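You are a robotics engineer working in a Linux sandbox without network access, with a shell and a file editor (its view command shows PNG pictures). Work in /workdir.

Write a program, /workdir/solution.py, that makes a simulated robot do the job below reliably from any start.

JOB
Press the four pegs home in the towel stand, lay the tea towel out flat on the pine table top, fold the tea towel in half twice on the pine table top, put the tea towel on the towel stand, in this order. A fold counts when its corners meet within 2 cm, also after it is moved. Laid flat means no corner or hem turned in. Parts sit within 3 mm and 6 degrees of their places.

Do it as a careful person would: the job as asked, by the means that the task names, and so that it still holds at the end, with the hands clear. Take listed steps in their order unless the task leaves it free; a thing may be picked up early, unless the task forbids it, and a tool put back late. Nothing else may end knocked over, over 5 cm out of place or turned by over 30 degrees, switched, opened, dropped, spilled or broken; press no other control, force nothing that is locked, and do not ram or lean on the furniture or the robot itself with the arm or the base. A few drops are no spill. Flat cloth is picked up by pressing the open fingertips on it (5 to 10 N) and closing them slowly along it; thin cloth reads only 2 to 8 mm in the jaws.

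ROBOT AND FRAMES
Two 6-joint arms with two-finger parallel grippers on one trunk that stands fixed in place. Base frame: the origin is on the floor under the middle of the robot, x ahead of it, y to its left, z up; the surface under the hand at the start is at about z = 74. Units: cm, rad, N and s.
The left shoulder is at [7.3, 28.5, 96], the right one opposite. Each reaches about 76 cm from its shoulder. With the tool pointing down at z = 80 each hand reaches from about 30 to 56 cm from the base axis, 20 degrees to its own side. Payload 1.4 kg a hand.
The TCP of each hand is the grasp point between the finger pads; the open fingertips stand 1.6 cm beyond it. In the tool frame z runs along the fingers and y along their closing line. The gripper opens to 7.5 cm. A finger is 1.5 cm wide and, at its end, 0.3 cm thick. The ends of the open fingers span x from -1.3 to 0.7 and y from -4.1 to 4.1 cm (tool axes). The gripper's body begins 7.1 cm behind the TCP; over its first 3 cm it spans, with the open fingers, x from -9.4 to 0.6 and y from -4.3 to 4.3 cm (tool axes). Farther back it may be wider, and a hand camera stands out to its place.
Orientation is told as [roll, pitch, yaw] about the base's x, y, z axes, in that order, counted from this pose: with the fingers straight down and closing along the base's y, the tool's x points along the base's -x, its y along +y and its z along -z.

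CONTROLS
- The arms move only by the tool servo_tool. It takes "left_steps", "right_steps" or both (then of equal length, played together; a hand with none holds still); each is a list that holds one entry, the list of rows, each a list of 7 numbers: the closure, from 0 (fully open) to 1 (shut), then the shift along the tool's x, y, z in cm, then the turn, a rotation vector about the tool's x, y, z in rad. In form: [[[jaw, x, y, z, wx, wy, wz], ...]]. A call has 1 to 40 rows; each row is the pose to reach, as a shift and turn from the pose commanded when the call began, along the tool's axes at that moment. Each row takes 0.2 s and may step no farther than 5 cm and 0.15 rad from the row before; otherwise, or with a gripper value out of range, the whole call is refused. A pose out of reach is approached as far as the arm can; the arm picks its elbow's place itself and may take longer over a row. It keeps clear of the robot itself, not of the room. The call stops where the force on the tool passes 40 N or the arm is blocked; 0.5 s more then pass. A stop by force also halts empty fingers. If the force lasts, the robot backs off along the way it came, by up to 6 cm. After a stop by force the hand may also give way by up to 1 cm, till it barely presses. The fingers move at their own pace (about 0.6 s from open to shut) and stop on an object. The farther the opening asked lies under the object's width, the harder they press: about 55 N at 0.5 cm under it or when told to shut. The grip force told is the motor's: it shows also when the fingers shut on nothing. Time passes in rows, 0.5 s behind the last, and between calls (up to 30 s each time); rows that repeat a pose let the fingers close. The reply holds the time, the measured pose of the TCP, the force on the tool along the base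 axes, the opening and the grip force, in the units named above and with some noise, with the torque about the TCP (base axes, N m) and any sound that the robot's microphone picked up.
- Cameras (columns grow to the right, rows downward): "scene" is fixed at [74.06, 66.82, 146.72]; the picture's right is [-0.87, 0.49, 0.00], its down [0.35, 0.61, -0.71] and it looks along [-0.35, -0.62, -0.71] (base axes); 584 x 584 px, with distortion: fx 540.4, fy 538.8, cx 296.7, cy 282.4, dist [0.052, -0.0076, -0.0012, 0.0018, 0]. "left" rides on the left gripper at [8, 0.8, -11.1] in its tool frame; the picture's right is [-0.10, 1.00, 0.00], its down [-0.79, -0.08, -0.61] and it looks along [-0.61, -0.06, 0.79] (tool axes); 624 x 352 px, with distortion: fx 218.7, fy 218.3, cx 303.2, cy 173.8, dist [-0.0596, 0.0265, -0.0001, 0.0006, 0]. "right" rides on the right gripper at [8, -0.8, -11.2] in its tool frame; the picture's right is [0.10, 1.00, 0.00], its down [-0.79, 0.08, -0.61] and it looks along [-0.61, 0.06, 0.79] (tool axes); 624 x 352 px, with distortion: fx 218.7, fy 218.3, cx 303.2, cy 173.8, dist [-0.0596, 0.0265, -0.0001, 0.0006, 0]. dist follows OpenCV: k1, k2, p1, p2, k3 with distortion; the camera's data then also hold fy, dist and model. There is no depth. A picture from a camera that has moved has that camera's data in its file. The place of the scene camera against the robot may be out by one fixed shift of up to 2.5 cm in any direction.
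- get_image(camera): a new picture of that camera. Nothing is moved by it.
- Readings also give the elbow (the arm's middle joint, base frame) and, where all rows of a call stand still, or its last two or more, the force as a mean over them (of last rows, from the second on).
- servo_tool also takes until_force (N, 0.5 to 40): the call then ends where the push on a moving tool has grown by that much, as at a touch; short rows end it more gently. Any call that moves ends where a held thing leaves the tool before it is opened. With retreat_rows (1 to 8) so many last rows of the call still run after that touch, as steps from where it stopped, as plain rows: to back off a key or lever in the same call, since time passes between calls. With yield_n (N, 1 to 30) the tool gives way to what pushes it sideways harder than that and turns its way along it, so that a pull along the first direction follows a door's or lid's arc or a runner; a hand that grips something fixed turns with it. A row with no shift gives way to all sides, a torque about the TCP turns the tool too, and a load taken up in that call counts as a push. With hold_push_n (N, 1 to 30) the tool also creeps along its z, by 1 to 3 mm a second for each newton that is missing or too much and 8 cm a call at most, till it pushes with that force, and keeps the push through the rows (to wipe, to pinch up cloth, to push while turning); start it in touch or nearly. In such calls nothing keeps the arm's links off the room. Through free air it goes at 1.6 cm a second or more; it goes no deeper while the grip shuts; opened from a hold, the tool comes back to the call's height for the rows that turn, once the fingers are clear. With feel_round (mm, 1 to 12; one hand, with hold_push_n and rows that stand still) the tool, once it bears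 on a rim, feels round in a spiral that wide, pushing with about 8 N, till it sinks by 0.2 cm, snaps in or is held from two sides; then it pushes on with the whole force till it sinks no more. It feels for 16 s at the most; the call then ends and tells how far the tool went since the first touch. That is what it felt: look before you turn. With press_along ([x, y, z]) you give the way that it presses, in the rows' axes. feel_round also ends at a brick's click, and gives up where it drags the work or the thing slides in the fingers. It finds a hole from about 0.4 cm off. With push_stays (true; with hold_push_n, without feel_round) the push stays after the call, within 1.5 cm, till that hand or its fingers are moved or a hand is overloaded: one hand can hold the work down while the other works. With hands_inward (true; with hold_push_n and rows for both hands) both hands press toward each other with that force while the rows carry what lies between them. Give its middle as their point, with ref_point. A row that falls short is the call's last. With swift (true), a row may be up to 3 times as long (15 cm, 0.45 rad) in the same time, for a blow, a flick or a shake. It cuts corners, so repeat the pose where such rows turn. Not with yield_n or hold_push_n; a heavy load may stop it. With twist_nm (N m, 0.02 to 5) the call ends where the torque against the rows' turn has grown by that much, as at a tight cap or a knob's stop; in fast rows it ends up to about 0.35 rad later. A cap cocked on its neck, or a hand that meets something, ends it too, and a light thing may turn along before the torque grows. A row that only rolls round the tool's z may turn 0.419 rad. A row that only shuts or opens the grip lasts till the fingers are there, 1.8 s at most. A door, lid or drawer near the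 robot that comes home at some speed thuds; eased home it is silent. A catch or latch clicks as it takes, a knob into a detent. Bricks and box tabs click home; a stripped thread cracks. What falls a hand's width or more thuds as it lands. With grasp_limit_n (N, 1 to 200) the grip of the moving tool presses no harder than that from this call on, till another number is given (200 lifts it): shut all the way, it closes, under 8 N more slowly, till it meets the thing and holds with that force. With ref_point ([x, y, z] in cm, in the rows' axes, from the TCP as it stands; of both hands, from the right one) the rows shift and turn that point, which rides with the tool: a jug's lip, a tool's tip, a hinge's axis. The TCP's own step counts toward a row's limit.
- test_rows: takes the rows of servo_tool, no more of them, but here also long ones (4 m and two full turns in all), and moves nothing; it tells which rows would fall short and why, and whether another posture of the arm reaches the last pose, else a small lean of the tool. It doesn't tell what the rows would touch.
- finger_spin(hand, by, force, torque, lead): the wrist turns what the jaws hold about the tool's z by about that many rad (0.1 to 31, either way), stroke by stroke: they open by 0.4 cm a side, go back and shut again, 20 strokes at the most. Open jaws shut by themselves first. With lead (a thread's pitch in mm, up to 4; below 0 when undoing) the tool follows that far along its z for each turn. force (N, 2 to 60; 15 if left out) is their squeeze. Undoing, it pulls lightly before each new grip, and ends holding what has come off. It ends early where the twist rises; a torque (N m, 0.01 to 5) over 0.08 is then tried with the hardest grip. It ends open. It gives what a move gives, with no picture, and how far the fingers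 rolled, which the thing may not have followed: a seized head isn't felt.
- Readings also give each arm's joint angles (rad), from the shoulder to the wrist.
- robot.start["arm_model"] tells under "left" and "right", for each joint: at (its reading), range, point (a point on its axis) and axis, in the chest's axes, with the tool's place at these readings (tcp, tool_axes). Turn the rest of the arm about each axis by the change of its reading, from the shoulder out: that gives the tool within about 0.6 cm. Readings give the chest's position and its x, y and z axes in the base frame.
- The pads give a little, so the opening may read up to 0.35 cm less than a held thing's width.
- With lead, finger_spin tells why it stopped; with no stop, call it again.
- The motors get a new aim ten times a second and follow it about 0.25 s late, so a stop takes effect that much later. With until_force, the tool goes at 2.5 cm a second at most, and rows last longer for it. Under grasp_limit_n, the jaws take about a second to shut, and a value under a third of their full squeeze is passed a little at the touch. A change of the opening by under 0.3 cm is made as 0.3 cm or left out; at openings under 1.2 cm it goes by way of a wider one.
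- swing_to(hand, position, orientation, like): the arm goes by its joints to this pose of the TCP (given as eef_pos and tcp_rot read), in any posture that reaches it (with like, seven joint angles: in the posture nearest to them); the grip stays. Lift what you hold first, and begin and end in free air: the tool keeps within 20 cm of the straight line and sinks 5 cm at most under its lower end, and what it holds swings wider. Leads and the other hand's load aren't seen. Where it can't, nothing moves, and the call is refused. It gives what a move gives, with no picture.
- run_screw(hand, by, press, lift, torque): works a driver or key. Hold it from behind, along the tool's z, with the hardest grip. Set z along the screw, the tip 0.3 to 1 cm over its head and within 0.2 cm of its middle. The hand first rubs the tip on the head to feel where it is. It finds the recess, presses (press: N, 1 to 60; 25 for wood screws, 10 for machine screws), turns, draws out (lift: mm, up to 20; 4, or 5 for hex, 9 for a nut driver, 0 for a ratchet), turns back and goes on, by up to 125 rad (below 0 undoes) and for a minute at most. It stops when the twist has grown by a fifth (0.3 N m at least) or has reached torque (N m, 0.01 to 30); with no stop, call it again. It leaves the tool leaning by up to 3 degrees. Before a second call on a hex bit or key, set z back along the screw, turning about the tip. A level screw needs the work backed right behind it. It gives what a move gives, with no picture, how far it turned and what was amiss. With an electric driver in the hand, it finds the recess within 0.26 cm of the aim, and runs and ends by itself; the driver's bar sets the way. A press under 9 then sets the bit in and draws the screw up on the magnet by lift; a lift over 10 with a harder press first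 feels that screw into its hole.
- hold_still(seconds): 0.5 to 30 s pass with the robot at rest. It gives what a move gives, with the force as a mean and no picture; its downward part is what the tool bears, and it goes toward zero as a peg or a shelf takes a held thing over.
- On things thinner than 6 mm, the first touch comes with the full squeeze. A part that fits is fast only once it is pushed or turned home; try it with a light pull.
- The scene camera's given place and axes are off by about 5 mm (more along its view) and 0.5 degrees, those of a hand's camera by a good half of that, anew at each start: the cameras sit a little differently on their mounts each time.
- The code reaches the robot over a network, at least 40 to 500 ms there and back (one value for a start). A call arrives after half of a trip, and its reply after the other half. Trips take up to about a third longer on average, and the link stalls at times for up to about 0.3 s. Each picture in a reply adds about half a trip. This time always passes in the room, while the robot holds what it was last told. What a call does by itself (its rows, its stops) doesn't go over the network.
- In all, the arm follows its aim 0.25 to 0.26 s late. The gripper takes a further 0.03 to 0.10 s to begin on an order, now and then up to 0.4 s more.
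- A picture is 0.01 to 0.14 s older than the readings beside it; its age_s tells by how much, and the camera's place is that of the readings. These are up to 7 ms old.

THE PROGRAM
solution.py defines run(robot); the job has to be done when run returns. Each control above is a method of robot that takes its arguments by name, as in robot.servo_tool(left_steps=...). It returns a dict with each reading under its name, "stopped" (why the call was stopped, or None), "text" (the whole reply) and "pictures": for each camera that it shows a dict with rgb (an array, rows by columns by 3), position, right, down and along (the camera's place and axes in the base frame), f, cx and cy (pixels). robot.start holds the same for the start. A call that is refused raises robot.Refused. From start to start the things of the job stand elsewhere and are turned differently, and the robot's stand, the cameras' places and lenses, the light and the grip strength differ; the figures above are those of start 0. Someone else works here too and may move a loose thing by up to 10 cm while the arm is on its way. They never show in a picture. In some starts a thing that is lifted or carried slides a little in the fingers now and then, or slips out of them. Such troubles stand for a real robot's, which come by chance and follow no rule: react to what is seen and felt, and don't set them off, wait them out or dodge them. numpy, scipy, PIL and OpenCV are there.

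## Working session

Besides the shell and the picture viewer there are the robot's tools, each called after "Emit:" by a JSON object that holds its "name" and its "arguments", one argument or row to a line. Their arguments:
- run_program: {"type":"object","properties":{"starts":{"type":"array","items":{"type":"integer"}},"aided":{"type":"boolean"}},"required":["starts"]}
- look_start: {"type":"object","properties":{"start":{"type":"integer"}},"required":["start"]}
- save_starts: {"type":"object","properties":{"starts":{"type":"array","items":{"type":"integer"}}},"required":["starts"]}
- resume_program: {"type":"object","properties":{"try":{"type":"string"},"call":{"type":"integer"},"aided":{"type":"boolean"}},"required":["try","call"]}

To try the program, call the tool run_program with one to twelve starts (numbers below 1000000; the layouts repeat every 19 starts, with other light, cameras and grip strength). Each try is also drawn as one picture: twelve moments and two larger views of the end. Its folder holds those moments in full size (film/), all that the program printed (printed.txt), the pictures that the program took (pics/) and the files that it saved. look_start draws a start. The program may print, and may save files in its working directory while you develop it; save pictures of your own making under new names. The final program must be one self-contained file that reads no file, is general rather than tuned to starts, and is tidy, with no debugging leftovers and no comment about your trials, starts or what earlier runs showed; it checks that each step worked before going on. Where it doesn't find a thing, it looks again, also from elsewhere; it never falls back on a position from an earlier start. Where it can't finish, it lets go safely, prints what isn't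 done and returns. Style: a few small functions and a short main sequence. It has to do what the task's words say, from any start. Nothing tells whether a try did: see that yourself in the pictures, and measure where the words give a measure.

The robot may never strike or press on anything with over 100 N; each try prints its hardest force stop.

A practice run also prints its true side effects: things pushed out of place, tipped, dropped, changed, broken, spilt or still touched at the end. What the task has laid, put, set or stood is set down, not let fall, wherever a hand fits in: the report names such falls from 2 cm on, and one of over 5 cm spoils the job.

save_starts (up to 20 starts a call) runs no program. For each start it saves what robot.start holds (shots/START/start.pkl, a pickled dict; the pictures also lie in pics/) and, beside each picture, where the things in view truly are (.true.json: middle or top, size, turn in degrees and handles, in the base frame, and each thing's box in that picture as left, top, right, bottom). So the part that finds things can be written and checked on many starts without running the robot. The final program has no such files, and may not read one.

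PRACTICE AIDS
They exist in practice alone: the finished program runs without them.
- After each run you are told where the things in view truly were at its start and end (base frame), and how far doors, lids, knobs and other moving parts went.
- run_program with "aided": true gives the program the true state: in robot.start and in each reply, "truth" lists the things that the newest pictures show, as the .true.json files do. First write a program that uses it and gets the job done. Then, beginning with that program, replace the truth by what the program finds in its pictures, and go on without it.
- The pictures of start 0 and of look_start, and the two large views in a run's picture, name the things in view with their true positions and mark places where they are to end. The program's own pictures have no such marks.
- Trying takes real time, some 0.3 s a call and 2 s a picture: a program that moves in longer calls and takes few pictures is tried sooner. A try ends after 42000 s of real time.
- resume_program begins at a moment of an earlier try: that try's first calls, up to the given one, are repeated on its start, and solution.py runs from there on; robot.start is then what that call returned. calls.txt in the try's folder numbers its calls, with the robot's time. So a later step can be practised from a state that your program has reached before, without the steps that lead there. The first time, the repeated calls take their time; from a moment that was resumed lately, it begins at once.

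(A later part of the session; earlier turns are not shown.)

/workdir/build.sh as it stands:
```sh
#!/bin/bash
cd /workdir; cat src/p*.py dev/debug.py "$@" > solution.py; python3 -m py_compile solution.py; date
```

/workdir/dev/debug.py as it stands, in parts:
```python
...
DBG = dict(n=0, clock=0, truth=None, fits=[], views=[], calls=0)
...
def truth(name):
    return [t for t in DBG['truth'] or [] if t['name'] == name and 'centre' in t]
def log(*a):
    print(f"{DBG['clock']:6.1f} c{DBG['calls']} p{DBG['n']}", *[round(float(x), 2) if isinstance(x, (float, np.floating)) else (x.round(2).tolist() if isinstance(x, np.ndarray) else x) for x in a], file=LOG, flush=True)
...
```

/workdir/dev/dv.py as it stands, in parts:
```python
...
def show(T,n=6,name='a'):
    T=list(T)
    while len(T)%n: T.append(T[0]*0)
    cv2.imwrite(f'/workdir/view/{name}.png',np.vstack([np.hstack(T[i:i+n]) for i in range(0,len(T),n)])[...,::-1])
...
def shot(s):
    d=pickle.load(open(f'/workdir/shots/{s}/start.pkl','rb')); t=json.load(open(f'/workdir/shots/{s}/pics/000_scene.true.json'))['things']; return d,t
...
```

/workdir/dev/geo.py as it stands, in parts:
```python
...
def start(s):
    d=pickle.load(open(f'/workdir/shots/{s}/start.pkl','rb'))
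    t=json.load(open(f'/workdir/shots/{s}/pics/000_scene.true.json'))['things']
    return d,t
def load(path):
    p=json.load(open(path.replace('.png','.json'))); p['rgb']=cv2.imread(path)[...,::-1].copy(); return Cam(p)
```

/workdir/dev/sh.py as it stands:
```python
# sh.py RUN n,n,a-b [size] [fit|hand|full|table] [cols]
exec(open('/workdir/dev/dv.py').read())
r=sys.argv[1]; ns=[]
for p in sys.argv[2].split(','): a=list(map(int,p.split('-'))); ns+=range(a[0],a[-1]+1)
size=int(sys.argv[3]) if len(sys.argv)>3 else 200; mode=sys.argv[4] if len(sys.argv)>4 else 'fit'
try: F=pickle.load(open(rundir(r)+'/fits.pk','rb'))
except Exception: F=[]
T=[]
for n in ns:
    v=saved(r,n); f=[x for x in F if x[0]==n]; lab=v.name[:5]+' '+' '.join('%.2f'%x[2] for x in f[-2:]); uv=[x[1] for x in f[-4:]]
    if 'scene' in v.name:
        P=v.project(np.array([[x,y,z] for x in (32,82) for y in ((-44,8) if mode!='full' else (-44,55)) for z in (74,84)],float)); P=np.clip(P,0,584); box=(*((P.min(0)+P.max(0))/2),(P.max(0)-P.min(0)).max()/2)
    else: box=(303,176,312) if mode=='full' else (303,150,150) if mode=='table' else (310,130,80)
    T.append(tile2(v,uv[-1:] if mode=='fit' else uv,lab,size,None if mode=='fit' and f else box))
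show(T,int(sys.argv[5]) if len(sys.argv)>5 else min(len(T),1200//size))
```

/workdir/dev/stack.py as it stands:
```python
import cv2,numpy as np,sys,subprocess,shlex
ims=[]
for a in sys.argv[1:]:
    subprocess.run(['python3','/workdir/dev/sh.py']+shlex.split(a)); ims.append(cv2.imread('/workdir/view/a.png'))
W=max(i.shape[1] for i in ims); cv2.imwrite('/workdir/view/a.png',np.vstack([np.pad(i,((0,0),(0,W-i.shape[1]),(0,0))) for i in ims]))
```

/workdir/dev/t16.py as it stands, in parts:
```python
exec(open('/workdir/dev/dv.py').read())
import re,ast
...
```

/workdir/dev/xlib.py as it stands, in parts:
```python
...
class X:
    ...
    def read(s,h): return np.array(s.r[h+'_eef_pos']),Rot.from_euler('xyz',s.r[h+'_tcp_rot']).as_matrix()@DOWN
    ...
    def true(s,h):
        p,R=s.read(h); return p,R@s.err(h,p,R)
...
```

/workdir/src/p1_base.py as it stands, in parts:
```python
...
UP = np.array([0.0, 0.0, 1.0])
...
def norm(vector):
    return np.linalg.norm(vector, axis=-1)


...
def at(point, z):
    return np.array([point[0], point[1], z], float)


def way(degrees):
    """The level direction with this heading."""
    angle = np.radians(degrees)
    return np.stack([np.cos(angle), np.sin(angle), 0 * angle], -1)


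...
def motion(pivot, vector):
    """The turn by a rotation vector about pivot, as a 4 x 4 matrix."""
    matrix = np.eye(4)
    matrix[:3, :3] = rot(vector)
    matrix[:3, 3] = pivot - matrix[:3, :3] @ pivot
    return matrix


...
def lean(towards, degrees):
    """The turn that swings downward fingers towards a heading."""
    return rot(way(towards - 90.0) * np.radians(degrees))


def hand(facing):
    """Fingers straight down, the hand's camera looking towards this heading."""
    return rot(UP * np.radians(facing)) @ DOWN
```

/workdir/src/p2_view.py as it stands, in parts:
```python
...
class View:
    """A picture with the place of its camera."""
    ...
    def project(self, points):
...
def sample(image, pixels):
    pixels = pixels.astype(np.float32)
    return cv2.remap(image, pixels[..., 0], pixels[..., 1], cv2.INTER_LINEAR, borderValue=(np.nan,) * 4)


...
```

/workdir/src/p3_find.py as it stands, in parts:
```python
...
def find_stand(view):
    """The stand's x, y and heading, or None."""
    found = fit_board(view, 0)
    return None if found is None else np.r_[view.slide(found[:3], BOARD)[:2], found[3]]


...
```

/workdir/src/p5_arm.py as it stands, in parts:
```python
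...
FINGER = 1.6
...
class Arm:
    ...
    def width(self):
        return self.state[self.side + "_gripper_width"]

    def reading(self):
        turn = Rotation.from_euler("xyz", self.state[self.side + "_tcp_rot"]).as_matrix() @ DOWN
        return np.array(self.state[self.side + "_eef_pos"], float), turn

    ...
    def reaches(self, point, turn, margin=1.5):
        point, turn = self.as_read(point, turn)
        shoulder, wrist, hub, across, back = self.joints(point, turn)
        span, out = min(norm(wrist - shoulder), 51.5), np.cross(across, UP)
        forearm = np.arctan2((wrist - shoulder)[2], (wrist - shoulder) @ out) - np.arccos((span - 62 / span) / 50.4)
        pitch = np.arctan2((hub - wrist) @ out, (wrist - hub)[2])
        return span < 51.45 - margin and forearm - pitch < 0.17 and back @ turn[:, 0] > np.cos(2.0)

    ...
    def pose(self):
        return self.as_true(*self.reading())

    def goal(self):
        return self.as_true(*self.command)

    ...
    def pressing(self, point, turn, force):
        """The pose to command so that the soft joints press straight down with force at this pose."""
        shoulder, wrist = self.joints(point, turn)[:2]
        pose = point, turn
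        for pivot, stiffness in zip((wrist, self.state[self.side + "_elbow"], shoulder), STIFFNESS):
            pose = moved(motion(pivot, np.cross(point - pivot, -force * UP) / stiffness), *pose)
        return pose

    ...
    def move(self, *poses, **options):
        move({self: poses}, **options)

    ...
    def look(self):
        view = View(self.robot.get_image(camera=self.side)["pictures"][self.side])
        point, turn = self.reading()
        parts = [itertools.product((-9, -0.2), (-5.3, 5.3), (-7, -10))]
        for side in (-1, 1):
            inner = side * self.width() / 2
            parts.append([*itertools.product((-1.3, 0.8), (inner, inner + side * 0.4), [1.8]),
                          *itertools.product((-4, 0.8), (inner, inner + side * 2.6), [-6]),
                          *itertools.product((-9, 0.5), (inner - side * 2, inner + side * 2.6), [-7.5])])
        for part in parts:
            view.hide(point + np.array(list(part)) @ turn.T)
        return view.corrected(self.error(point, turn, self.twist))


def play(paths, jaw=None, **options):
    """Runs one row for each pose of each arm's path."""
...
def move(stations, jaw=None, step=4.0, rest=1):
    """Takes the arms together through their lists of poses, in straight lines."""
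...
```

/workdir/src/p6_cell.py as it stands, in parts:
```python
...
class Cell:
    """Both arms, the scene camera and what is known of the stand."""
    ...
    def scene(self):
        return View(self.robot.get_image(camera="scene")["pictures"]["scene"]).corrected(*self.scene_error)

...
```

View /workdir/start0/pics/000_scene.png

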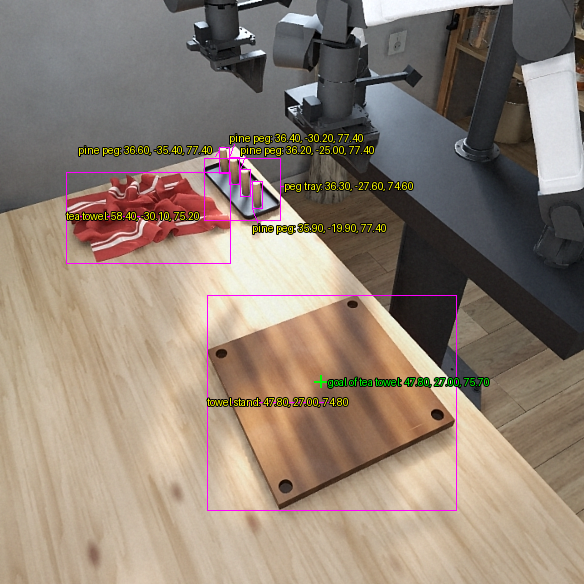

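```bash
cd /workdir && for r in 006 007 008 009 010; do echo $r; ls runs/${r}_start4 | tr '\n' ' '; echo; done; python3 -c "
import json
for t in json.load(open('shots/0/pics/000_scene.true.json'))['things']:
    if 'towel' in t['name']: print(t)
"; cat dev/sheet.py; tail -5 runs/019_start0/calls.txt; cat runs/006_start4/printed.txt | cut -c1-260 | tail -20
```

```text
006
00_press_left.pkl 00_press_right.pkl 00_press_scene.pkl 01_pinch_left.pkl 01_pinch_right.pkl 01_pinch_scene.pkl 02_lift_left.pkl 02_lift_right.pkl 02_lift_scene.pkl 03_up_scene.pkl 04_hang_left.pkl 04_hang_scene.pkl calls.txt film film.png pics printed.txt solution.py 
007
00_hang_scene.pkl 01_laid_left.pkl 01_laid_right.pkl 01_laid_scene.pkl 02_open_left.pkl 02_open_right.pkl 02_open_scene.pkl 03_off_scene.pkl calls.txt film film.png pics printed.txt solution.py 
008
00_press_left.pkl 00_press_right.pkl 01_lift_left.pkl 01_lift_right.pkl 02_hang_left.pkl 02_hang_right.pkl 02_hang_scene.pkl 03_laid_left.pkl 03_laid_right.pkl 03_laid_scene.pkl 04_off_scene.pkl calls.txt film film.png pics printed.txt solution.py 
009
calls.txt film film.png pics printed.txt solution.py 
010
00_start_scene.pkl 01_rabove_right.pkl 02_rat_right.pkl 03_rheld_right.pkl 04_rput_right.pkl 05_relay_scene.pkl 06_labove_left.pkl 07_lat_left.pkl 08_lheld_left.pkl 09_lover_left.pkl 10_lin_left.pkl 10_lin_scene.pkl 11_lout_left.pkl 12_rabove_right.pkl 13_rat_right.pkl 14_rheld_right.pkl 15_rput_right.pkl 16_relay_scene.pkl 17_labove_left.pkl 18_lat_left.pkl 19_lheld_left.pkl 20_lover_left.pkl 21_lin_left.pkl 21_lin_scene.pkl 22_lout_left.pkl 23_rabove_right.pkl 24_rat_right.pkl 25_rheld_right.pkl 26_rput_right.pkl 27_relay_scene.pkl 28_labove_left.pkl 29_lat_left.pkl 30_lheld_left.pkl 31_lover_left.pkl 32_lin_left.pkl 32_lin_scene.pkl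 33_lout_left.pkl 34_rabove_right.pkl 35_rat_right.pkl 36_rheld_right.pkl 37_rput_right.pkl 38_relay_scene.pkl 39_labove_left.pkl 40_lat_left.pkl 41_lheld_left.pkl 42_lover_left.pkl 43_lin_left.pkl 43_lin_scene.pkl 44_lout_left.pkl 45_end_scene.pkl calls.txt film film.png pics printed.txt solution.py 
{'name': 'towel stand', 'centre': [47.8, 27.0, 74.8], 'size': [28.0, 28.0, 1.7], 'yaw': -93.0, 'tilt': 0, 'foot_top_z': [74.0, 75.7], 'box': [207, 295, 456, 510]}
{'name': 'tea towel', 'centre': [58.4, -30.1, 75.2], 'corners': [[71.2, -42.8, 74.1], [70.9, -19.5, 74.1], [44.1, -16.2, 74.1], [46.0, -40.5, 74.1]], 'top_z': 78.5, 'own_corners': [[44.1, -16.2, 74.1], [46.0, -40.5, 74.1], [71.2, -42.8, 74.1], [70.9, -19.5, 74.1]], 'lies_open': 0.48, 'box': [66, 172, 230, 263]}
{'name': 'towel stand', 'top': [47.8, 27.0, 75.7], 'size': [27.0, 27.0], 'yaw': -93.0}
import sys,glob,pickle,cv2,numpy as np,os
from geo import Cam
run=sorted(glob.glob('/workdir/runs/'+sys.argv[1]+'*'))[-1]; pats=sys.argv[2].split(','); mode=sys.argv[3] if len(sys.argv)>3 else 'crop'
fs=sorted({f for p in pats for f in glob.glob(f'{run}/{p}*.pkl')}); T=[]
for f in fs:
    c=Cam(pickle.load(open(f,'rb'))['pic'])
    if 'scene' in f:
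        if mode=='top': im=c.top(28,88,-48,24,74.2,0.15)
        else:
            uv=c.project([[x,y,z] for x in (32,80) for y in (-46,12 if mode=='crop' else 50) for z in (74,92)]); a=np.clip(uv.min(0),0,584).astype(int); b=np.clip(uv.max(0),0,584).astype(int)
            im=c.rgb[a[1]:b[1],a[0]:b[0]]
    else: im=c.rgb[:300,120:500]
    k=min(400/im.shape[1],330/im.shape[0]); im=cv2.resize(im,None,fx=k,fy=k,interpolation=cv2.INTER_CUBIC)
    t=np.zeros((330,400,3),np.uint8); t[:im.shape[0],:im.shape[1]]=im[:330,:400]
    cv2.putText(t,os.path.basename(f)[:-4],(4,16),0,0.55,(0,90,255),2); T.append(t)
n=3 if len(T)<=9 and len(T)!=4 and len(T)!=8 else 4
if len(T)==4: n=2
while len(T)%n: T.append(T[0]*0)
cv2.imwrite('/workdir/view/a.png',np.vstack([np.hstack(T[i:i+n]) for i in range(0,len(T),n)])[...,::-1])
176 241.3 s servo_tool
177 242.7 s servo_tool
178 244.6 s servo_tool
179 244.8 s get_image
180 247.0 s servo_tool
   2.6 l tip [40.01 -5.12 90.28] err [-0.   -0.11  0.27] [-0.1 -0.4  0.1] F [-4.   4.9 -1.2] w 3.34 0.0   [1s]
   2.6 r tip [ 47.48 -38.64  86.12] err [-0.22  0.15  0.12] [-0.3  0.1 -0.4] F [ 2.6 -1.2  2.1] w 3.34 0.1   [1s]
   4.8 l tip [ 46.07 -17.95  77.56] err [ 0.27 -0.15  0.55] [ 0.  -0.2  0.1] F [-4.4  6.3  1.2] w 3.34 0.2   [1s]
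   4.8 r tip [ 47.85 -38.71  77.25] err [0.14 0.08 0.24] [-0.3 -0.3 -0.3] F [-0.3  0.4  1.3] w 3.34 0.0   [1s]
   6.9 l tip [ 46.62 -18.65  74.83] err [ 0.79 -0.8   2.09] [-0.1 -2.6 -0.1] F [-1.54  1.92  3.85] w 3.34 0.1   [4s]
   6.9 r tip [ 47.93 -38.77  74.09] err [0.22 0.02 1.58] [-0.3 -0.3 -0.2] F [-1.2   0.35  8.79] w 3.34 0.0   [4s]
   SNAP 0 press {'centre': [58.4, -30.1, 75.2], 'top_z': 78.5, 'own_corners': [[44.2, -16.8, 74.2], [46.0, -40.5, 74.0], [71.2, -42.8, 74.1], [70.9, -19.5, 74.1]], 'lies_open': 0.48}
   9.9 l tip [ 46.78 -19.11  74.85] err [ 0.93 -1.24  2.09] [ 0.  -3.8 -0.3] F [-2.94  3.47  3.25] w 0.19 52.2   [8s]
   9.9 r tip [ 48.4  -38.95  74.08] err [ 0.67 -0.14  1.57] [-0.1 -1.2 -0.1] F [-1.67  0.2   6.25] w 0.23 52.7   [8s]
   SNAP 1 pinch {'centre': [58.4, -30.3, 75.2], 'top_z': 78.5, 'own_corners': [[44.9, -16.7, 74.2], [47.1, -39.5, 74.0], [71.2, -42.8, 74.1], [70.9, -19.5, 74.1]], 'lies_open': 0.47}
  12.3 l tip [ 45.67 -17.68  78.31] err [-0.12  0.12 -0.69] [ 0.2  0.4 -0.1] F [ 3.1 -2.8 -1. ] w 0.19 51.6   [6s]
  12.3 r tip [ 47.45 -38.76  78.59] err [-0.23  0.03 -0.41] [-0.   0.7 -0.1] F [ 0.   0.6 -0.8] w 0.21 51.6   [6s]
   SNAP 2 lift {'centre': [58.1, -30.1, 75.5], 'top_z': 80.4, 'own_corners': [[43.8, -15.3, 77.6], [46.1, -39.1, 78.0], [71.2, -42.8, 74.1], [70.9, -19.5, 74.1]], 'lies_open': 0.49}
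  15.3 l tip [ 49.96 -11.95  91.34] err [-0.02  0.05 -0.65] [0.3 0.7 0.4] F [0.7 0.  0.9] w 0.19 51.9   [7s]
  15.3 r tip [ 49.78 -35.82  91.78] err [-0.21  0.17 -0.21] [-0.3  0.8  0.3] F [ 1.3 -1.2  0.3] w 0.21 52.3   [7s]
   SNAP 3 up {'centre': [57.8, -28.0, 80.5], 'top_z': 94.5, 'own_corners': [[47.7, -10.3, 90.4], [48.7, -36.5, 90.8], [71.8, -43.8, 74.1], [72.0, -19.2, 74.1]], 'lies_open': 0.53}
  18.6 l tip [ 54.83  -5.19 111.27] err [-0.16 -0.18 -0.71] [0.6 1.  0.2] F [ 6.6 -5.1  3. ] w 0.17 52.0   [9s]
  18.6 r tip [ 54.86 -34.05 111.18] err [-0.13 -0.04 -0.79] [0.4 1.  0.5] F [-0.3 -0.8 -4.5] w 0.21 51.9   [9s]
   SNAP 4 hang {'centre': [55.9, -23.0, 97.3], 'top_z': 114.1, 'own_corners': [[52.8, -4.4, 109.5], [54.4, -35.0, 110.2], [58.6, -41.5, 81.5], [57.4, -9.1, 76.6]], 'lies_open': 0.13}
```

```bash
cd /workdir/dev && python3 sheet.py 008 00,01,02,03,04 crop
```

```text
(no output)
```

View /workdir/view/a.png

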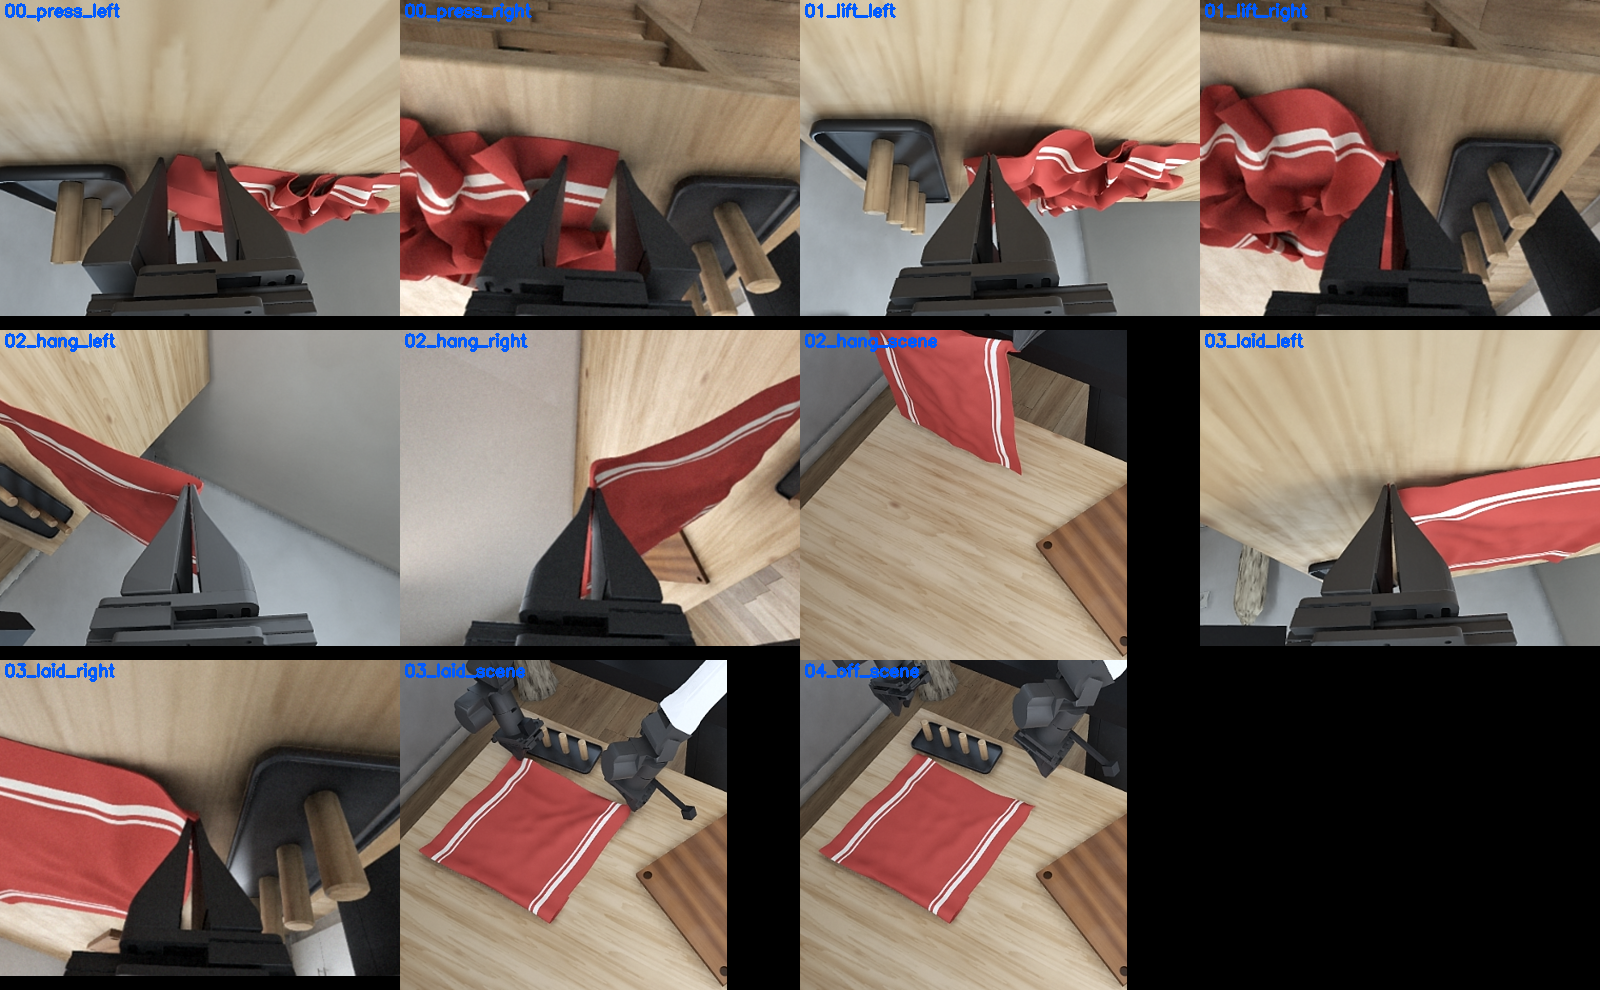

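```bash
cd /workdir
cat > dev/t17.py <<'E'
exec(open('/workdir/dev/dv.py').read())
T=[];M=[]
g=np.stack(np.meshgrid(np.arange(28,82,0.27),np.arange(-48,6,0.27),indexing='ij'),-1)[::-1,::-1]; g=np.dstack([g,np.full(g.shape[:2],74.2)])
for s in range(19):
    d,t=shot(s); v=View(d['pictures']['scene'])
    st=[x for x in t if x['name']=='towel stand'][0]; tr=[x for x in t if x['name']=='peg tray'][0]; tw=[x for x in t if x['name']=='tea towel'][0]
    f=find_stand(v); v.eye=v.eye+at(np.array(st['centre'][:2])-f[:2],0)
    im=sample(v.rgb,v.project(g)); r,gg,b=np.moveaxis(im+12,-1,0); red=np.log(r*b/gg**2)
    print(s,tr['centre'],tr['yaw'],st['centre'][:2],(st['yaw']+45)%90-45,tw['own_corners'][0],'med',round(float(np.nanmedian(red)),2),np.nanpercentile(red[red>0.3],[10,50,90]))
    o=np.nan_to_num(im).astype(np.uint8); m=(red-np.nanmedian(red)>0.4).astype(np.uint8)
    cv2.drawContours(o,cv2.findContours(m,cv2.RETR_LIST,cv2.CHAIN_APPROX_NONE)[0],-1,(0,255,0),1)
    cv2.putText(o,str(s),(3,13),0,0.5,(0,90,255),1); T.append(o)
show(T,7)
E
python3 dev/t17.py
```

```text
0 [36.3, -27.6, 74.6] -88.0 [47.8, 27.0] -3.0 [44.1, -16.2, 74.1] med -0.03 [0.5  0.8  0.97]
1 [37.1, -31.6, 74.6] -94.0 [51.6, 34.0] -21.0 [44.1, -16.2, 74.1] med -0.06 [0.48 0.68 1.  ]
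2 [36.7, -27.4, 74.6] -95.0 [49.7, 41.4] 8.0 [44.1, -16.2, 74.1] med -0.02 [0.64 0.83 0.96]
3 [36.1, -31.1, 74.6] -89.0 [51.1, 34.1] 25.0 [44.1, -16.1, 74.1] med -0.05 [0.46 0.81 0.98]
4 [37.0, -28.7, 74.6] -86.0 [52.1, 24.2] -26.0 [44.1, -16.2, 74.1] med -0.05 [0.57 0.79 0.9 ]
5 [37.8, -31.3, 74.6] -93.0 [49.5, 34.2] 21.0 [44.1, -16.2, 74.1] med -0.07 [0.5  0.78 0.89]
6 [35.9, -27.3, 74.6] -89.0 [50.0, 33.9] -7.0 [44.1, -16.2, 74.1] med -0.04 [0.53 0.78 0.9 ]
7 [37.0, -31.3, 74.6] -94.0 [48.9, 41.0] 16.0 [44.1, -16.2, 74.1] med -0.04 [0.46 0.79 0.91]
8 [37.3, -27.9, 74.6] -91.0 [50.2, 30.3] 18.0 [44.1, -16.2, 74.1] med -0.03 [0.49 0.81 0.96]
9 [37.9, -31.9, 74.6] -89.0 [50.0, 35.6] -5.0 [44.1, -16.2, 74.1] med -0.06 [0.49 0.79 0.89]
10 [37.2, -27.4, 74.6] -87.0 [51.4, 29.5] 15.0 [44.1, -16.2, 74.1] med -0.06 [0.65 0.78 0.9 ]
11 [36.3, -28.8, 74.6] -94.0 [51.5, 37.4] -10.0 [44.1, -16.2, 74.1] med -0.08 [0.66 0.79 0.94]
12 [36.6, -31.9, 74.6] -87.0 [51.6, 34.6] 19.0 [44.1, -16.2, 74.1] med -0.07 [0.61 0.81 0.92]
13 [36.8, -27.6, 74.6] -92.0 [51.1, 26.8] -21.0 [44.1, -16.2, 74.1] med -0.07 [0.49 0.77 0.94]
14 [36.6, -31.4, 74.6] -91.0 [52.2, 27.8] -16.0 [44.1, -16.2, 74.1] med -0.06 [0.51 0.78 0.9 ]
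15 [36.9, -26.9, 74.6] -89.0 [51.7, 41.1] -14.0 [44.1, -16.2, 74.1] med -0.07 [0.45 0.77 0.9 ]
16 [36.4, -31.5, 74.6] -91.0 [49.5, 39.2] 9.0 [44.1, -16.2, 74.1] med -0.03 [0.45 0.74 0.9 ]
17 [37.1, -31.2, 74.6] -89.0 [49.2, 34.2] 16.0 [44.1, -16.2, 74.1] med -0.03 [0.51 0.84 0.94]
18 [37.7, -28.7, 74.6] -89.0 [51.1, 36.0] 22.0 [44.1, -16.2, 74.1] med -0.07 [0.68 0.81 0.92]
```

View /workdir/view/a.png

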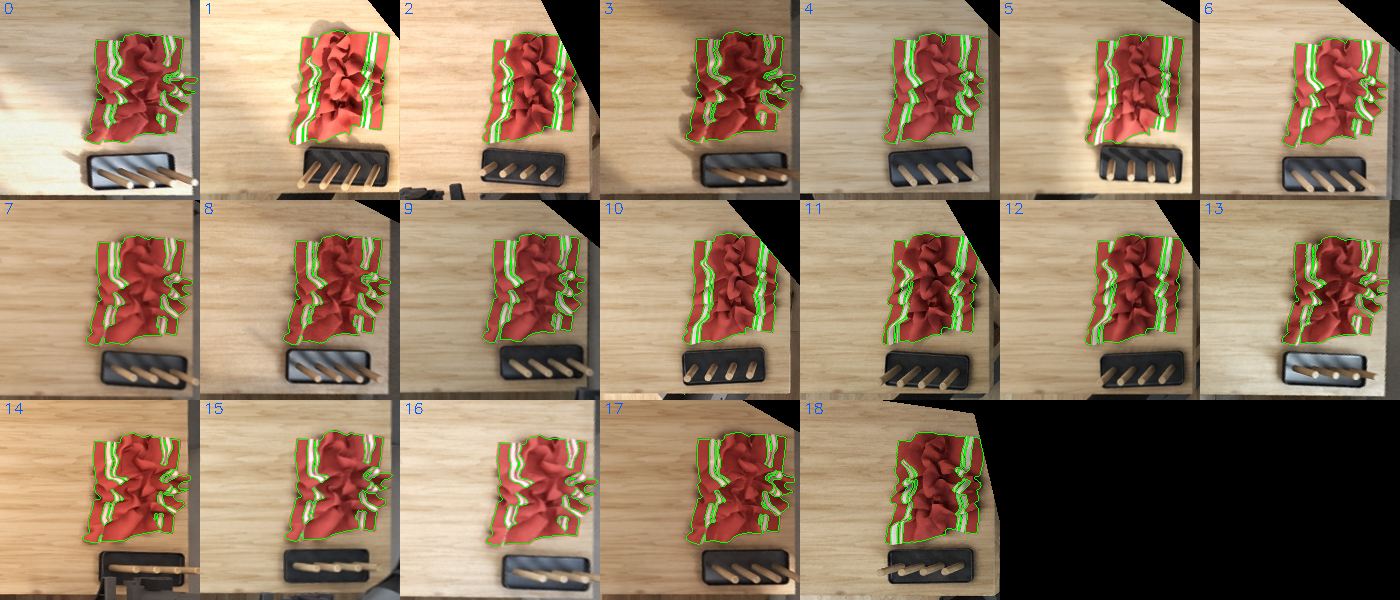

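```bash
cd /workdir && grep -H calib runs/019_*/log.txt runs/017_*/log.txt | cut -c1-260; for r in runs/019_* ; do echo $r $(tail -1 $r/calls.txt); done; python3 - <<'E'
import pickle
for s in (0,2,8,9,10,11,12):
    d=pickle.load(open(f'shots/{s}/start.pkl','rb')); print(s,d['arm_model']['left']['point'][0],d['arm_model']['right']['point'][0],d['chest position'],d['chest axes'][0])
print(d['arm_model']['left']['range'])
E
```

```text
runs/019_start0/log.txt:  24.3 c14 p6 calibration [47.95, 27.23, -3.31] [[0.04, -0.32, 0.12], [-1.0, -2.45, 2.97], [0.42, -0.54, -2.44]] [0.77, 0.48, -0.97] 6.76 [4, 4, 4, 4, 2] [47.8, 27.0, 74.8]
runs/019_start10/log.txt:  20.0 c14 p6 calibration [51.86, 29.41, 15.08] [[0.03, 0.24, -0.2], [0.26, 3.63, 0.51], [1.71, 1.23, -2.2]] [-0.34, 0.19, -0.4] 7.39 [4, 3, 4, 4, 3] [51.4, 29.5, 74.8]
runs/019_start11/log.txt:  25.3 c14 p6 calibration [51.69, 37.25, -10.38] [[0.09, -0.06, -0.09], [-1.71, -2.7, -1.34], [-0.53, 5.72, -1.86]] [1.24, -1.28, -0.17] 5.12 [4, 4, 2, 3, 3] [51.5, 37.4, 74.8]
runs/019_start12/log.txt:  24.7 c14 p6 calibration [51.42, 35.05, 18.93] [[-0.22, -0.02, 0.34], [0.33, -3.1, 0.7], [0.34, 2.33, -1.18]] [-0.01, -0.02, -0.34] 6.1 [4, 3, 4, 4, 3] [51.6, 34.6, 74.8]
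runs/019_start2/log.txt:  24.2 c14 p6 calibration [50.01, 41.83, 8.02] [[0.16, -0.0, -0.01], [-2.04, -1.5, 0.56], [2.08, -1.09, -5.65]] [0.74, -0.22, -0.2] 8.28 [4, 4, 4, 4, 3] [49.7, 41.4, 74.8]
runs/019_start7/log.txt:  23.5 c14 p6 calibration [49.24, 41.28, 16.13] [[0.27, -0.14, 0.42], [-0.01, -1.77, -0.58], [1.19, -2.85, -0.46]] [0.73, 1.08, -0.7] 5.21 [4, 3, 4, 4, 3] [48.9, 41.0, 74.8]
runs/019_start8/log.txt:  20.8 c14 p6 calibration [50.16, 30.68, 17.93] [[0.08, 0.16, 0.46], [-1.02, 2.84, 1.76], [1.26, -1.53, -2.0]] [-0.6, 0.74, -0.46] 6.9 [4, 3, 4, 4, 3] [50.2, 30.3, 74.8]
runs/019_start9/log.txt:  21.6 c14 p6 calibration [50.64, 35.45, -5.15] [[-0.12, 0.17, -0.27], [0.53, 2.58, -1.02], [0.99, 2.95, -0.11]] [-0.13, -0.29, -0.1] 6.63 [4, 3, 4, 3, 3] [50.0, 35.6, 74.8]
runs/017_start1/log.txt:  24.7 c14 p6 calibration [52.26, 34.69, -20.54] [[-0.4, -0.29, 0.04], [-0.91, 4.4, 2.65], [2.17, -0.2, -0.17]] [2.27, 0.28, -0.79] 7.74 [4, 4, 4, 3, 3] [51.6, 34.0, 74.8]
runs/017_start15/log.txt:  22.5 c14 p6 calibration [52.09, 41.26, -13.6] [[0.01, 0.05, 0.41], [-0.35, -4.19, -0.47], [-0.29, -3.72, 4.24]] [0.35, 0.24, -0.64] 5.63 [4, 4, 4, 3, 3] [51.7, 41.1, 74.8]
runs/017_start2/log.txt:  24.5 c14 p6 calibration [50.01, 41.84, 8.0] [[0.16, -0.01, -0.01], [-1.99, -1.44, 0.56], [2.05, -1.16, -5.66]] [0.72, -0.24, -0.2] 8.04 [4, 4, 4, 4, 3] [49.7, 41.4, 74.8]
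runs/017_start3/log.txt:  22.1 c14 p6 calibration [50.78, 34.26, 25.13] [[0.04, 0.07, 0.0], [0.36, -1.26, -4.98], [0.8, 1.97, -5.51]] [-0.9, 0.63, -1.03] 6.5 [4, 3, 3, 4, 3] [51.1, 34.1, 74.8]
runs/017_start5/log.txt:  23.1 c14 p6 calibration [49.99, 34.29, 20.82] [[-0.32, -0.04, 0.1], [-0.36, 4.36, -2.23], [0.61, 2.94, 1.42]] [0.2, -1.07, -0.56] 5.59 [4, 3, 2, 4, 3] [49.5, 34.2, 74.8]
runs/017_start6/log.txt:  24.6 c14 p6 calibration [50.22, 34.08, -6.72] [[0.11, 0.09, 0.41], [0.13, 2.29, 0.27], [1.17, 2.53, 0.6]] [0.96, 0.89, 0.21] 9.09 [4, 3, 4, 3, 3] [50.0, 33.9, 74.8]
runs/019_start0 180 247.0 s servo_tool
runs/019_start10 182 216.8 s servo_tool
runs/019_start11 182 285.0 s servo_tool
runs/019_start12 186 284.6 s servo_tool
runs/019_start2 182 260.2 s servo_tool
runs/019_start7 95 137.3 s servo_tool
runs/019_start8 182 222.7 s servo_tool
runs/019_start9 182 231.6 s servo_tool
0 [6.0, 30.0, -4.09] [6.0, -30.0, -4.09] [-0.0, -0.01, 96.0] [1.0, -0.0004, 0.0]
2 [6.0, 30.0, -4.09] [6.0, -30.0, -4.09] [-0.01, -0.01, 95.99] [1.0, -0.0004, 0.0]
8 [6.0, 30.0, -4.09] [6.0, -30.0, -4.09] [-0.01, 0.0, 95.99] [1.0, -0.0004, 0.0]
9 [6.0, 30.0, -4.09] [6.0, -30.0, -4.09] [0.0, 0.02, 96.01] [1.0, -0.0004, 0.0]
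10 [6.0, 30.0, -4.09] [6.0, -30.0, -4.09] [0.0, -0.0, 96.0] [1.0, -0.0004, 0.0]
11 [6.0, 30.0, -4.09] [6.0, -30.0, -4.09] [-0.0, -0.0, 95.98] [1.0, -0.0004, 0.0]
12 [6.0, 30.0, -4.09] [6.0, -30.0, -4.09] [-0.01, -0.01, 95.99] [1.0, -0.0004, 0.0]
[[-2.58309, 3.01942], [-1.53589, 2.05949], [0.0, 0.0], [0.03491, 3.05433], [-1.53589, 1.53589], [0.03491, 3.10669], [-2.05949, 2.05949]]
```

```bash
cd /workdir && cat > dev/clib.py <<'E'


# ---- cloth experiments
CAL = {0: ([47.95, 27.23, -3.31], [[0.04, -0.32, 0.12], [-1.0, -2.45, 2.97], [0.42, -0.54, -2.44]], [0.77, 0.48, -0.97]),
       10: ([51.86, 29.41, 15.08], [[0.03, 0.24, -0.2], [0.26, 3.63, 0.51], [1.71, 1.23, -2.2]], [-0.34, 0.19, -0.4]),
       11: ([51.69, 37.25, -10.38], [[0.09, -0.06, -0.09], [-1.71, -2.7, -1.34], [-0.53, 5.72, -1.86]], [1.24, -1.28, -0.17]),
       12: ([51.42, 35.05, 18.93], [[-0.22, -0.02, 0.34], [0.33, -3.1, 0.7], [0.34, 2.33, -1.18]], [-0.01, -0.02, -0.34]),
       2: ([50.01, 41.83, 8.02], [[0.16, -0.0, -0.01], [-2.04, -1.5, 0.56], [2.08, -1.09, -5.65]], [0.74, -0.22, -0.2]),
       8: ([50.16, 30.68, 17.93], [[0.08, 0.16, 0.46], [-1.02, 2.84, 1.76], [1.26, -1.53, -2.0]], [-0.6, 0.74, -0.46]),
       9: ([50.64, 35.45, -5.15], [[-0.12, 0.17, -0.27], [0.53, 2.58, -1.02], [0.99, 2.95, -0.11]], [-0.13, -0.29, -0.1])}
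def resumed(robot, start=None):
    robot.start = dict(robot.start, **{'chest position': [0, 0, 96.0], 'arm_model': {h: {'point': [[6.0, y, -4.09]]} for h, y in (('left', 30.), ('right', -30.))}})
    cell = Cell(robot); pic = robot.get_image(camera='scene')['pictures']['scene']; eye = np.array(pic['position'])
    if start is None:
        c = truth('towel stand')[0]['centre']; start = min(CAL, key=lambda s: norm(np.array(CAL[s][0][:2]) - c[:2]))
    stand, tw, shift = CAL[start]; tw = np.radians(tw)
    cell.stand, cell.scene_error = np.array(stand), (motion(eye, tw[0]), np.array(shift)); cell.left.twist, cell.right.twist = tw[1:]
    for arm in (cell.left, cell.right):
        arm.jaw = float(arm.width() < 0.8) or 1 - arm.width() / 7.5
        arm.command = arm.reading()
    return cell
def corners():
    return np.array(truth('tea towel')[0]['own_corners'])
def report(cell, name, *hands):
    cell.scene(); T = truth('tea towel'); n = DBG['n']
    for arm in hands: arm.look()
    if not T: T = truth('tea towel')
    tips = [(a.pose()[0] + FINGER * a.pose()[1][:, 2]).round(1).tolist() + [a.width()] for a in (cell.left, cell.right)]
    log(name, f'v{n}', *([np.array(T[0]['own_corners']), 'open', T[0]['lies_open'], 'top', T[0]['top_z'], {k: v for k, v in T[0].items() if k not in ('name', 'centre', 'corners', 'top_z', 'own_corners', 'lies_open', 'box')} or ''] if T else []), 'tips', tips)
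def cpose(arm, tip, along, side, forward=0):
    facing = along - 90 * np.sign(arm.root[1])
    turn = lean(along, forward) @ lean(facing, side) @ hand(facing)
    return tip - FINGER * turn[:, 2], turn
def creach(arm, tip, along, side=15, forward=0, margin=1.0):
    for f in range(int(forward), 95, 2):
        p = cpose(arm, tip, along, side, f)
        if arm.reaches(*p, margin): return p
    log('no reach', arm.side, tip); return cpose(arm, tip, along, side, forward)
def ppose(arm, tip, facing, least=5):
    for t in range(least, 48, 2):
        turn = lean(facing, t) @ hand(facing); p = tip - FINGER * turn[:, 2], turn
        if arm.reaches(p[0] + 3 * UP, turn, 1.0): return p
    log('no pinch reach', arm.side, tip, facing); return p
def pinch(poses, jaw=0.55, force=7, looks=False):
    move({a: [(p + 3 * UP, R)] for a, (p, R) in poses.items()}, jaw)
    move({a: [(p + 0.5 * UP, R), a.pressing(p - 0.3 * UP, R, force)] for a, (p, R) in poses.items()}, step=1.5)
    for a in poses:
        log('pressed', a.side, a.pose()[0] - poses[a][0], a.state[a.side + '_wrist_force'])
        if looks: a.look()
    for a in poses:
        pass
    steps = {a.side + '_steps': [[[j, 0, 0, 0, 0, 0, 0] for j in ((2 * jaw + 1) / 3, (jaw + 2) / 3, 1, 1)]] for a in poses}
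    r = next(iter(poses)).robot.servo_tool(**steps)
    for a in poses: a.state, a.jaw = r, 1.0
    move({a: [(p + 3 * UP, R)] for a, (p, R) in poses.items()}, step=2)
    log('pinched', [a.width() for a in poses])
E
cat > dev/c1.py <<'E'
def experiment(robot):
    cell = resumed(robot); L, R = cell.left, cell.right
    report(cell, 'start')
    pl, pr = ppose(L, np.array([45.6, -17.3, 74]), -70), ppose(R, np.array([47.2, -39.4, 74]), 90)
    move({L: [(pl[0] + [-4, 6, 14], pl[1])], R: [(pr[0] + 14 * UP, pr[1])]}, 0.55)
    pinch({L: pl, R: pr}, looks=True)
    report(cell, 'pinched', L, R)
    th = 10; o = np.array([46.0, -21, 74]); u, v = way(th), way(th + 90)
    def both(d, h, f=0, half=15.7):
        return {L: creach(L, o + d * u + half * v + h * UP, th, 20, f), R: creach(R, o + d * u - half * v + h * UP, th, 15, f)}
    def go(*ps, **k): move({a: [p[a] for p in ps] for a in (L, R)}, **k)
    go(both(2, 18, 20, 13.5), both(0, 41, 55), step=2.5, rest=3)
    report(cell, 'hang')
    for name, P in (('a', [(-4, 41, 60), (8, 41, 72), (20, 41, 84), (21, 39, 82), (21, 30, 66), (19, 24, 55)]),
                    ('b', [(-4, 41, 60), (8, 41, 72), (20, 41, 84), (21, 41, 84), (21, 39, 82), (21, 30, 66), (19, 24, 55)]),
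                    ('c', [(-4, 41, 60), (8, 41, 72), (20, 41, 84), (21, 32, 68), (19, 24, 55)])):
        go(both(-2, 41, 55), both(-16, 41, 55), step=2.5, rest=6)
        rows = [both(*p) for p in P]
        play({a: [r[a] for r in rows] for a in (L, R)}, swift=True)
        report(cell, 'flung ' + name)
        go(both(14, 20, 45), both(7, 12, 30), both(2.5, 6, 20), both(0, 1.5, 15), step=3)
        report(cell, 'laid ' + name)
        if name != 'c': go(both(0, 20, 25), both(0, 41, 55), step=3)
    move({a: [a.goal()] * 2 for a in (L, R)}, 0.75)
    report(cell, 'open', L, R)
    move({a: [(a.goal()[0] + 4 * UP, a.goal()[1]), (a.goal()[0] + 14 * UP - 8 * u, a.goal()[1])] for a in (L, R)}, step=2)
    report(cell, 'off', L, R)
E
./build.sh dev/clib.py dev/c1.py
```

```text
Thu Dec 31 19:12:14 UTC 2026
```

Emit:
{"name": "resume_program", "arguments": {
  "try": "019_start0",
  "call": 180,
  "aided": true
}}

```text
start 0: the program ran to its end; ended at 312 s after 39 calls; force stops 0; side effects: none; picture: runs/020_start0/film.png
truly, at the start (base frame, cm): towel stand middle [47.8, 27.0, 74.8], turned -93.0 degrees; pine peg middle [35.9, -19.9, 77.4], turned -88.0 degrees; pine peg middle [36.2, -25.0, 77.4], turned -88.0 degrees; pine peg middle [36.4, -30.2, 77.4], turned -88.0 degrees; pine peg middle [36.6, -35.4, 77.4], turned -88.0 degrees; tea towel middle [58.4, -30.1, 75.2], its own corners [[44.1, -16.2, 74.1], [46.0, -40.5, 74.1], [71.2, -42.8, 74.1], [70.9, -19.5, 74.1]], 48% lying open; pine table top top [69.5, 40.0, 74.0], turned -90.0 degrees; towel stand top [47.8, 27.0, 75.7], turned -93.0 degrees; peg tray middle [36.3, -27.6, 74.6], turned -88.0 degrees
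truly, at the end (base frame, cm): towel stand middle [47.9, 27.0, 74.8], turned -94.0 degrees; pine peg middle [59.3, 14.1, 77.5], turned -38.0 degrees; pine peg middle [34.9, 15.6, 77.5], turned -42.0 degrees; pine peg middle [60.8, 38.5, 77.5], turned 0.0 degrees; pine peg middle [36.4, 40.0, 77.5], turned 28.0 degrees; tea towel middle [69.6, -34.3, 74.9], its own corners [[75.3, -34.9, 74.2], [50.2, -37.0, 74.1], [71.0, -36.4, 74.2], [64.0, -33.1, 74.1]], 39% lying open; pine table top top [69.5, 40.0, 74.0], turned -90.0 degrees; towel stand top [47.9, 27.0, 75.7], turned -94.0 degrees; peg tray middle [36.3, -27.7, 74.6], turned -88.0 degrees
real s 171
```

```bash
cd /workdir && cut -c1-300 runs/020_start0/log.txt; python3 dev/stack.py "020 2,3,5,6 250 table" "020 7-13 200 table 7"
```

```text
   0.0 c2 p1 start v1 [[44.1, -16.2, 74.1], [46.0, -40.5, 74.1], [71.2, -42.8, 74.1], [70.9, -19.5, 74.1]] open 0.48 top 78.5  tips [[29.3, 25.6, 97.3, 3.74], [29.4, -25.4, 97.5, 3.74]]
 254.7 c5 p1 pressed left [0.57, -0.17, 0.8] [-4.9, 5.2, 10.7]
 254.7 c6 p2 pressed right [-0.22, 0.32, 0.09] [0.8, -0.1, 10.4]
 264.0 c9 p3 pinched [0.0, 0.7]
 264.0 c12 p6 pinched v4 [[44.9, -15.4, 74.1], [46.8, -40.3, 76.1], [71.3, -42.9, 74.1], [70.9, -19.5, 74.1]] open 0.5 top 78.6  tips [[45.6, -17.1, 76.1, 0.0], [46.8, -39.2, 76.4, 0.7]]
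 269.9 c14 p7 hang v7 [[49.2, -36.7, 85.5], [49.0, -37.5, 113.7], [45.3, -38.6, 77.4], [59.3, -24.6, 74.1]] open 0.23 top 115.2  tips [[43.4, -5.7, 114.5, 0.0], [48.7, -36.4, 114.1, 0.71]]
 275.4 c17 p8 flung a v8 [[78.4, -32.2, 74.2], [67.4, -34.3, 97.1], [87.0, -43.2, 74.1], [67.8, -37.3, 74.1]] open 0.28 top 98.6  tips [[62.1, -2.2, 98.7, 0.0], [67.0, -33.1, 97.7, 0.7]]
 279.1 c19 p9 laid a v9 [[76.2, -34.1, 75.0], [49.0, -37.1, 75.0], [85.3, -45.6, 74.1], [67.7, -37.3, 74.1]] open 0.44 top 78.2  tips [[43.8, -5.4, 76.0, 0.0], [48.7, -36.2, 75.6, 0.71]]
 288.7 c23 p10 flung b v10 [[64.2, -33.4, 74.1], [67.6, -34.2, 97.1], [73.2, -30.9, 74.1], [79.5, -28.9, 74.1]] open 0.3 top 97.9  tips [[62.1, -2.4, 98.5, 0.0], [67.1, -33.1, 97.6, 0.22]]
 292.4 c25 p11 laid b v11 [[63.9, -33.2, 74.1], [49.2, -37.1, 75.1], [71.3, -31.5, 74.1], [78.6, -28.7, 74.1]] open 0.43 top 80.5  tips [[43.8, -5.3, 75.9, 0.0], [48.9, -36.2, 75.6, 0.22]]
 301.7 c29 p12 flung c v12 [[75.3, -35.3, 74.4], [67.7, -34.5, 97.1], [71.0, -36.4, 74.2], [64.0, -33.1, 74.1]] open 0.28 top 97.9  tips [[62.2, -2.0, 98.5, 0.0], [67.2, -33.1, 97.6, 0.22]]
 305.3 c31 p13 laid c v13 [[75.2, -34.9, 74.2], [49.2, -37.1, 75.1], [71.0, -36.4, 74.2], [64.0, -33.1, 74.1]] open 0.39 top 78.5  tips [[43.8, -5.4, 76.1, 0.0], [48.8, -36.2, 75.6, 0.22]]
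 307.2 c35 p16 open v14 [[75.3, -34.9, 74.2], [50.2, -37.0, 74.1], [71.0, -36.4, 74.2], [64.0, -33.1, 74.1]] open 0.39 top 78.5  tips [[43.7, -5.4, 76.0, 1.9], [48.8, -36.2, 75.6, 1.83]]
 311.1 c39 p19 off v17 [[75.3, -34.9, 74.2], [50.2, -37.0, 74.1], [71.0, -36.4, 74.2], [64.0, -33.1, 74.1]] open 0.39 top 78.5  tips [[35.6, -6.9, 89.1, 1.9], [40.7, -37.8, 89.2, 1.83]]
```

View /workdir/view/a.png

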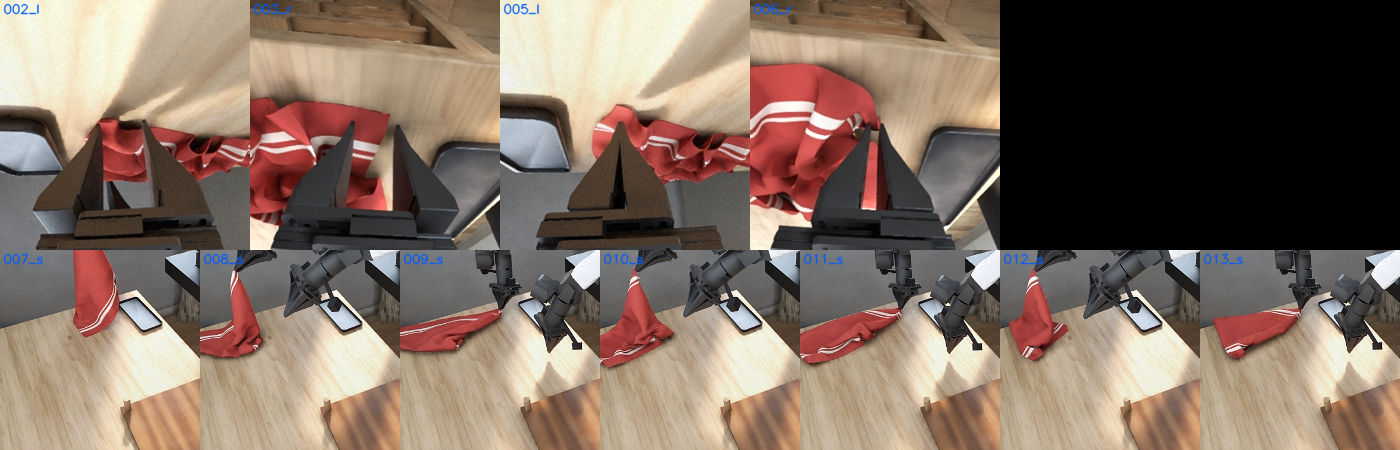

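```bash
cd /workdir && cat runs/020_start0/calls.txt | sed -n 180,192p; python3 - <<'E'
import re
s=open('dev/c1.py').read()
s=s.replace("""    pinch({L: pl, R: pr}, looks=True)
    report(cell, 'pinched', L, R)
""","""    pinch({L: pl, R: pr}, jaw=0.45)
    for k in range(3):
        report(cell, 'pinched', L, R)
        if L.width() > 0.08: break
        pinch({L: ppose(L, at(corners()[0], 74) + [1.5, -1.0, 0], -70)}, jaw=0.3, looks=True)
    if min(L.width(), R.width()) < 0.08: return
""").replace("[45.6, -17.3, 74]","[45.4, -17.0, 74]")
open('dev/c1.py','w').write(s)
E
./build.sh dev/clib.py dev/c1.py
```

```text
180 247.0 s servo_tool
181 247.2 s get_image
182 247.6 s get_image
183 250.9 s servo_tool
184 252.6 s servo_tool
185 254.7 s servo_tool
186 254.9 s get_image
187 255.2 s get_image
188 262.1 s servo_tool
189 264.0 s servo_tool
190 264.2 s get_image
191 264.5 s get_image
192 264.8 s get_image
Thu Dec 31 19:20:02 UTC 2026
```

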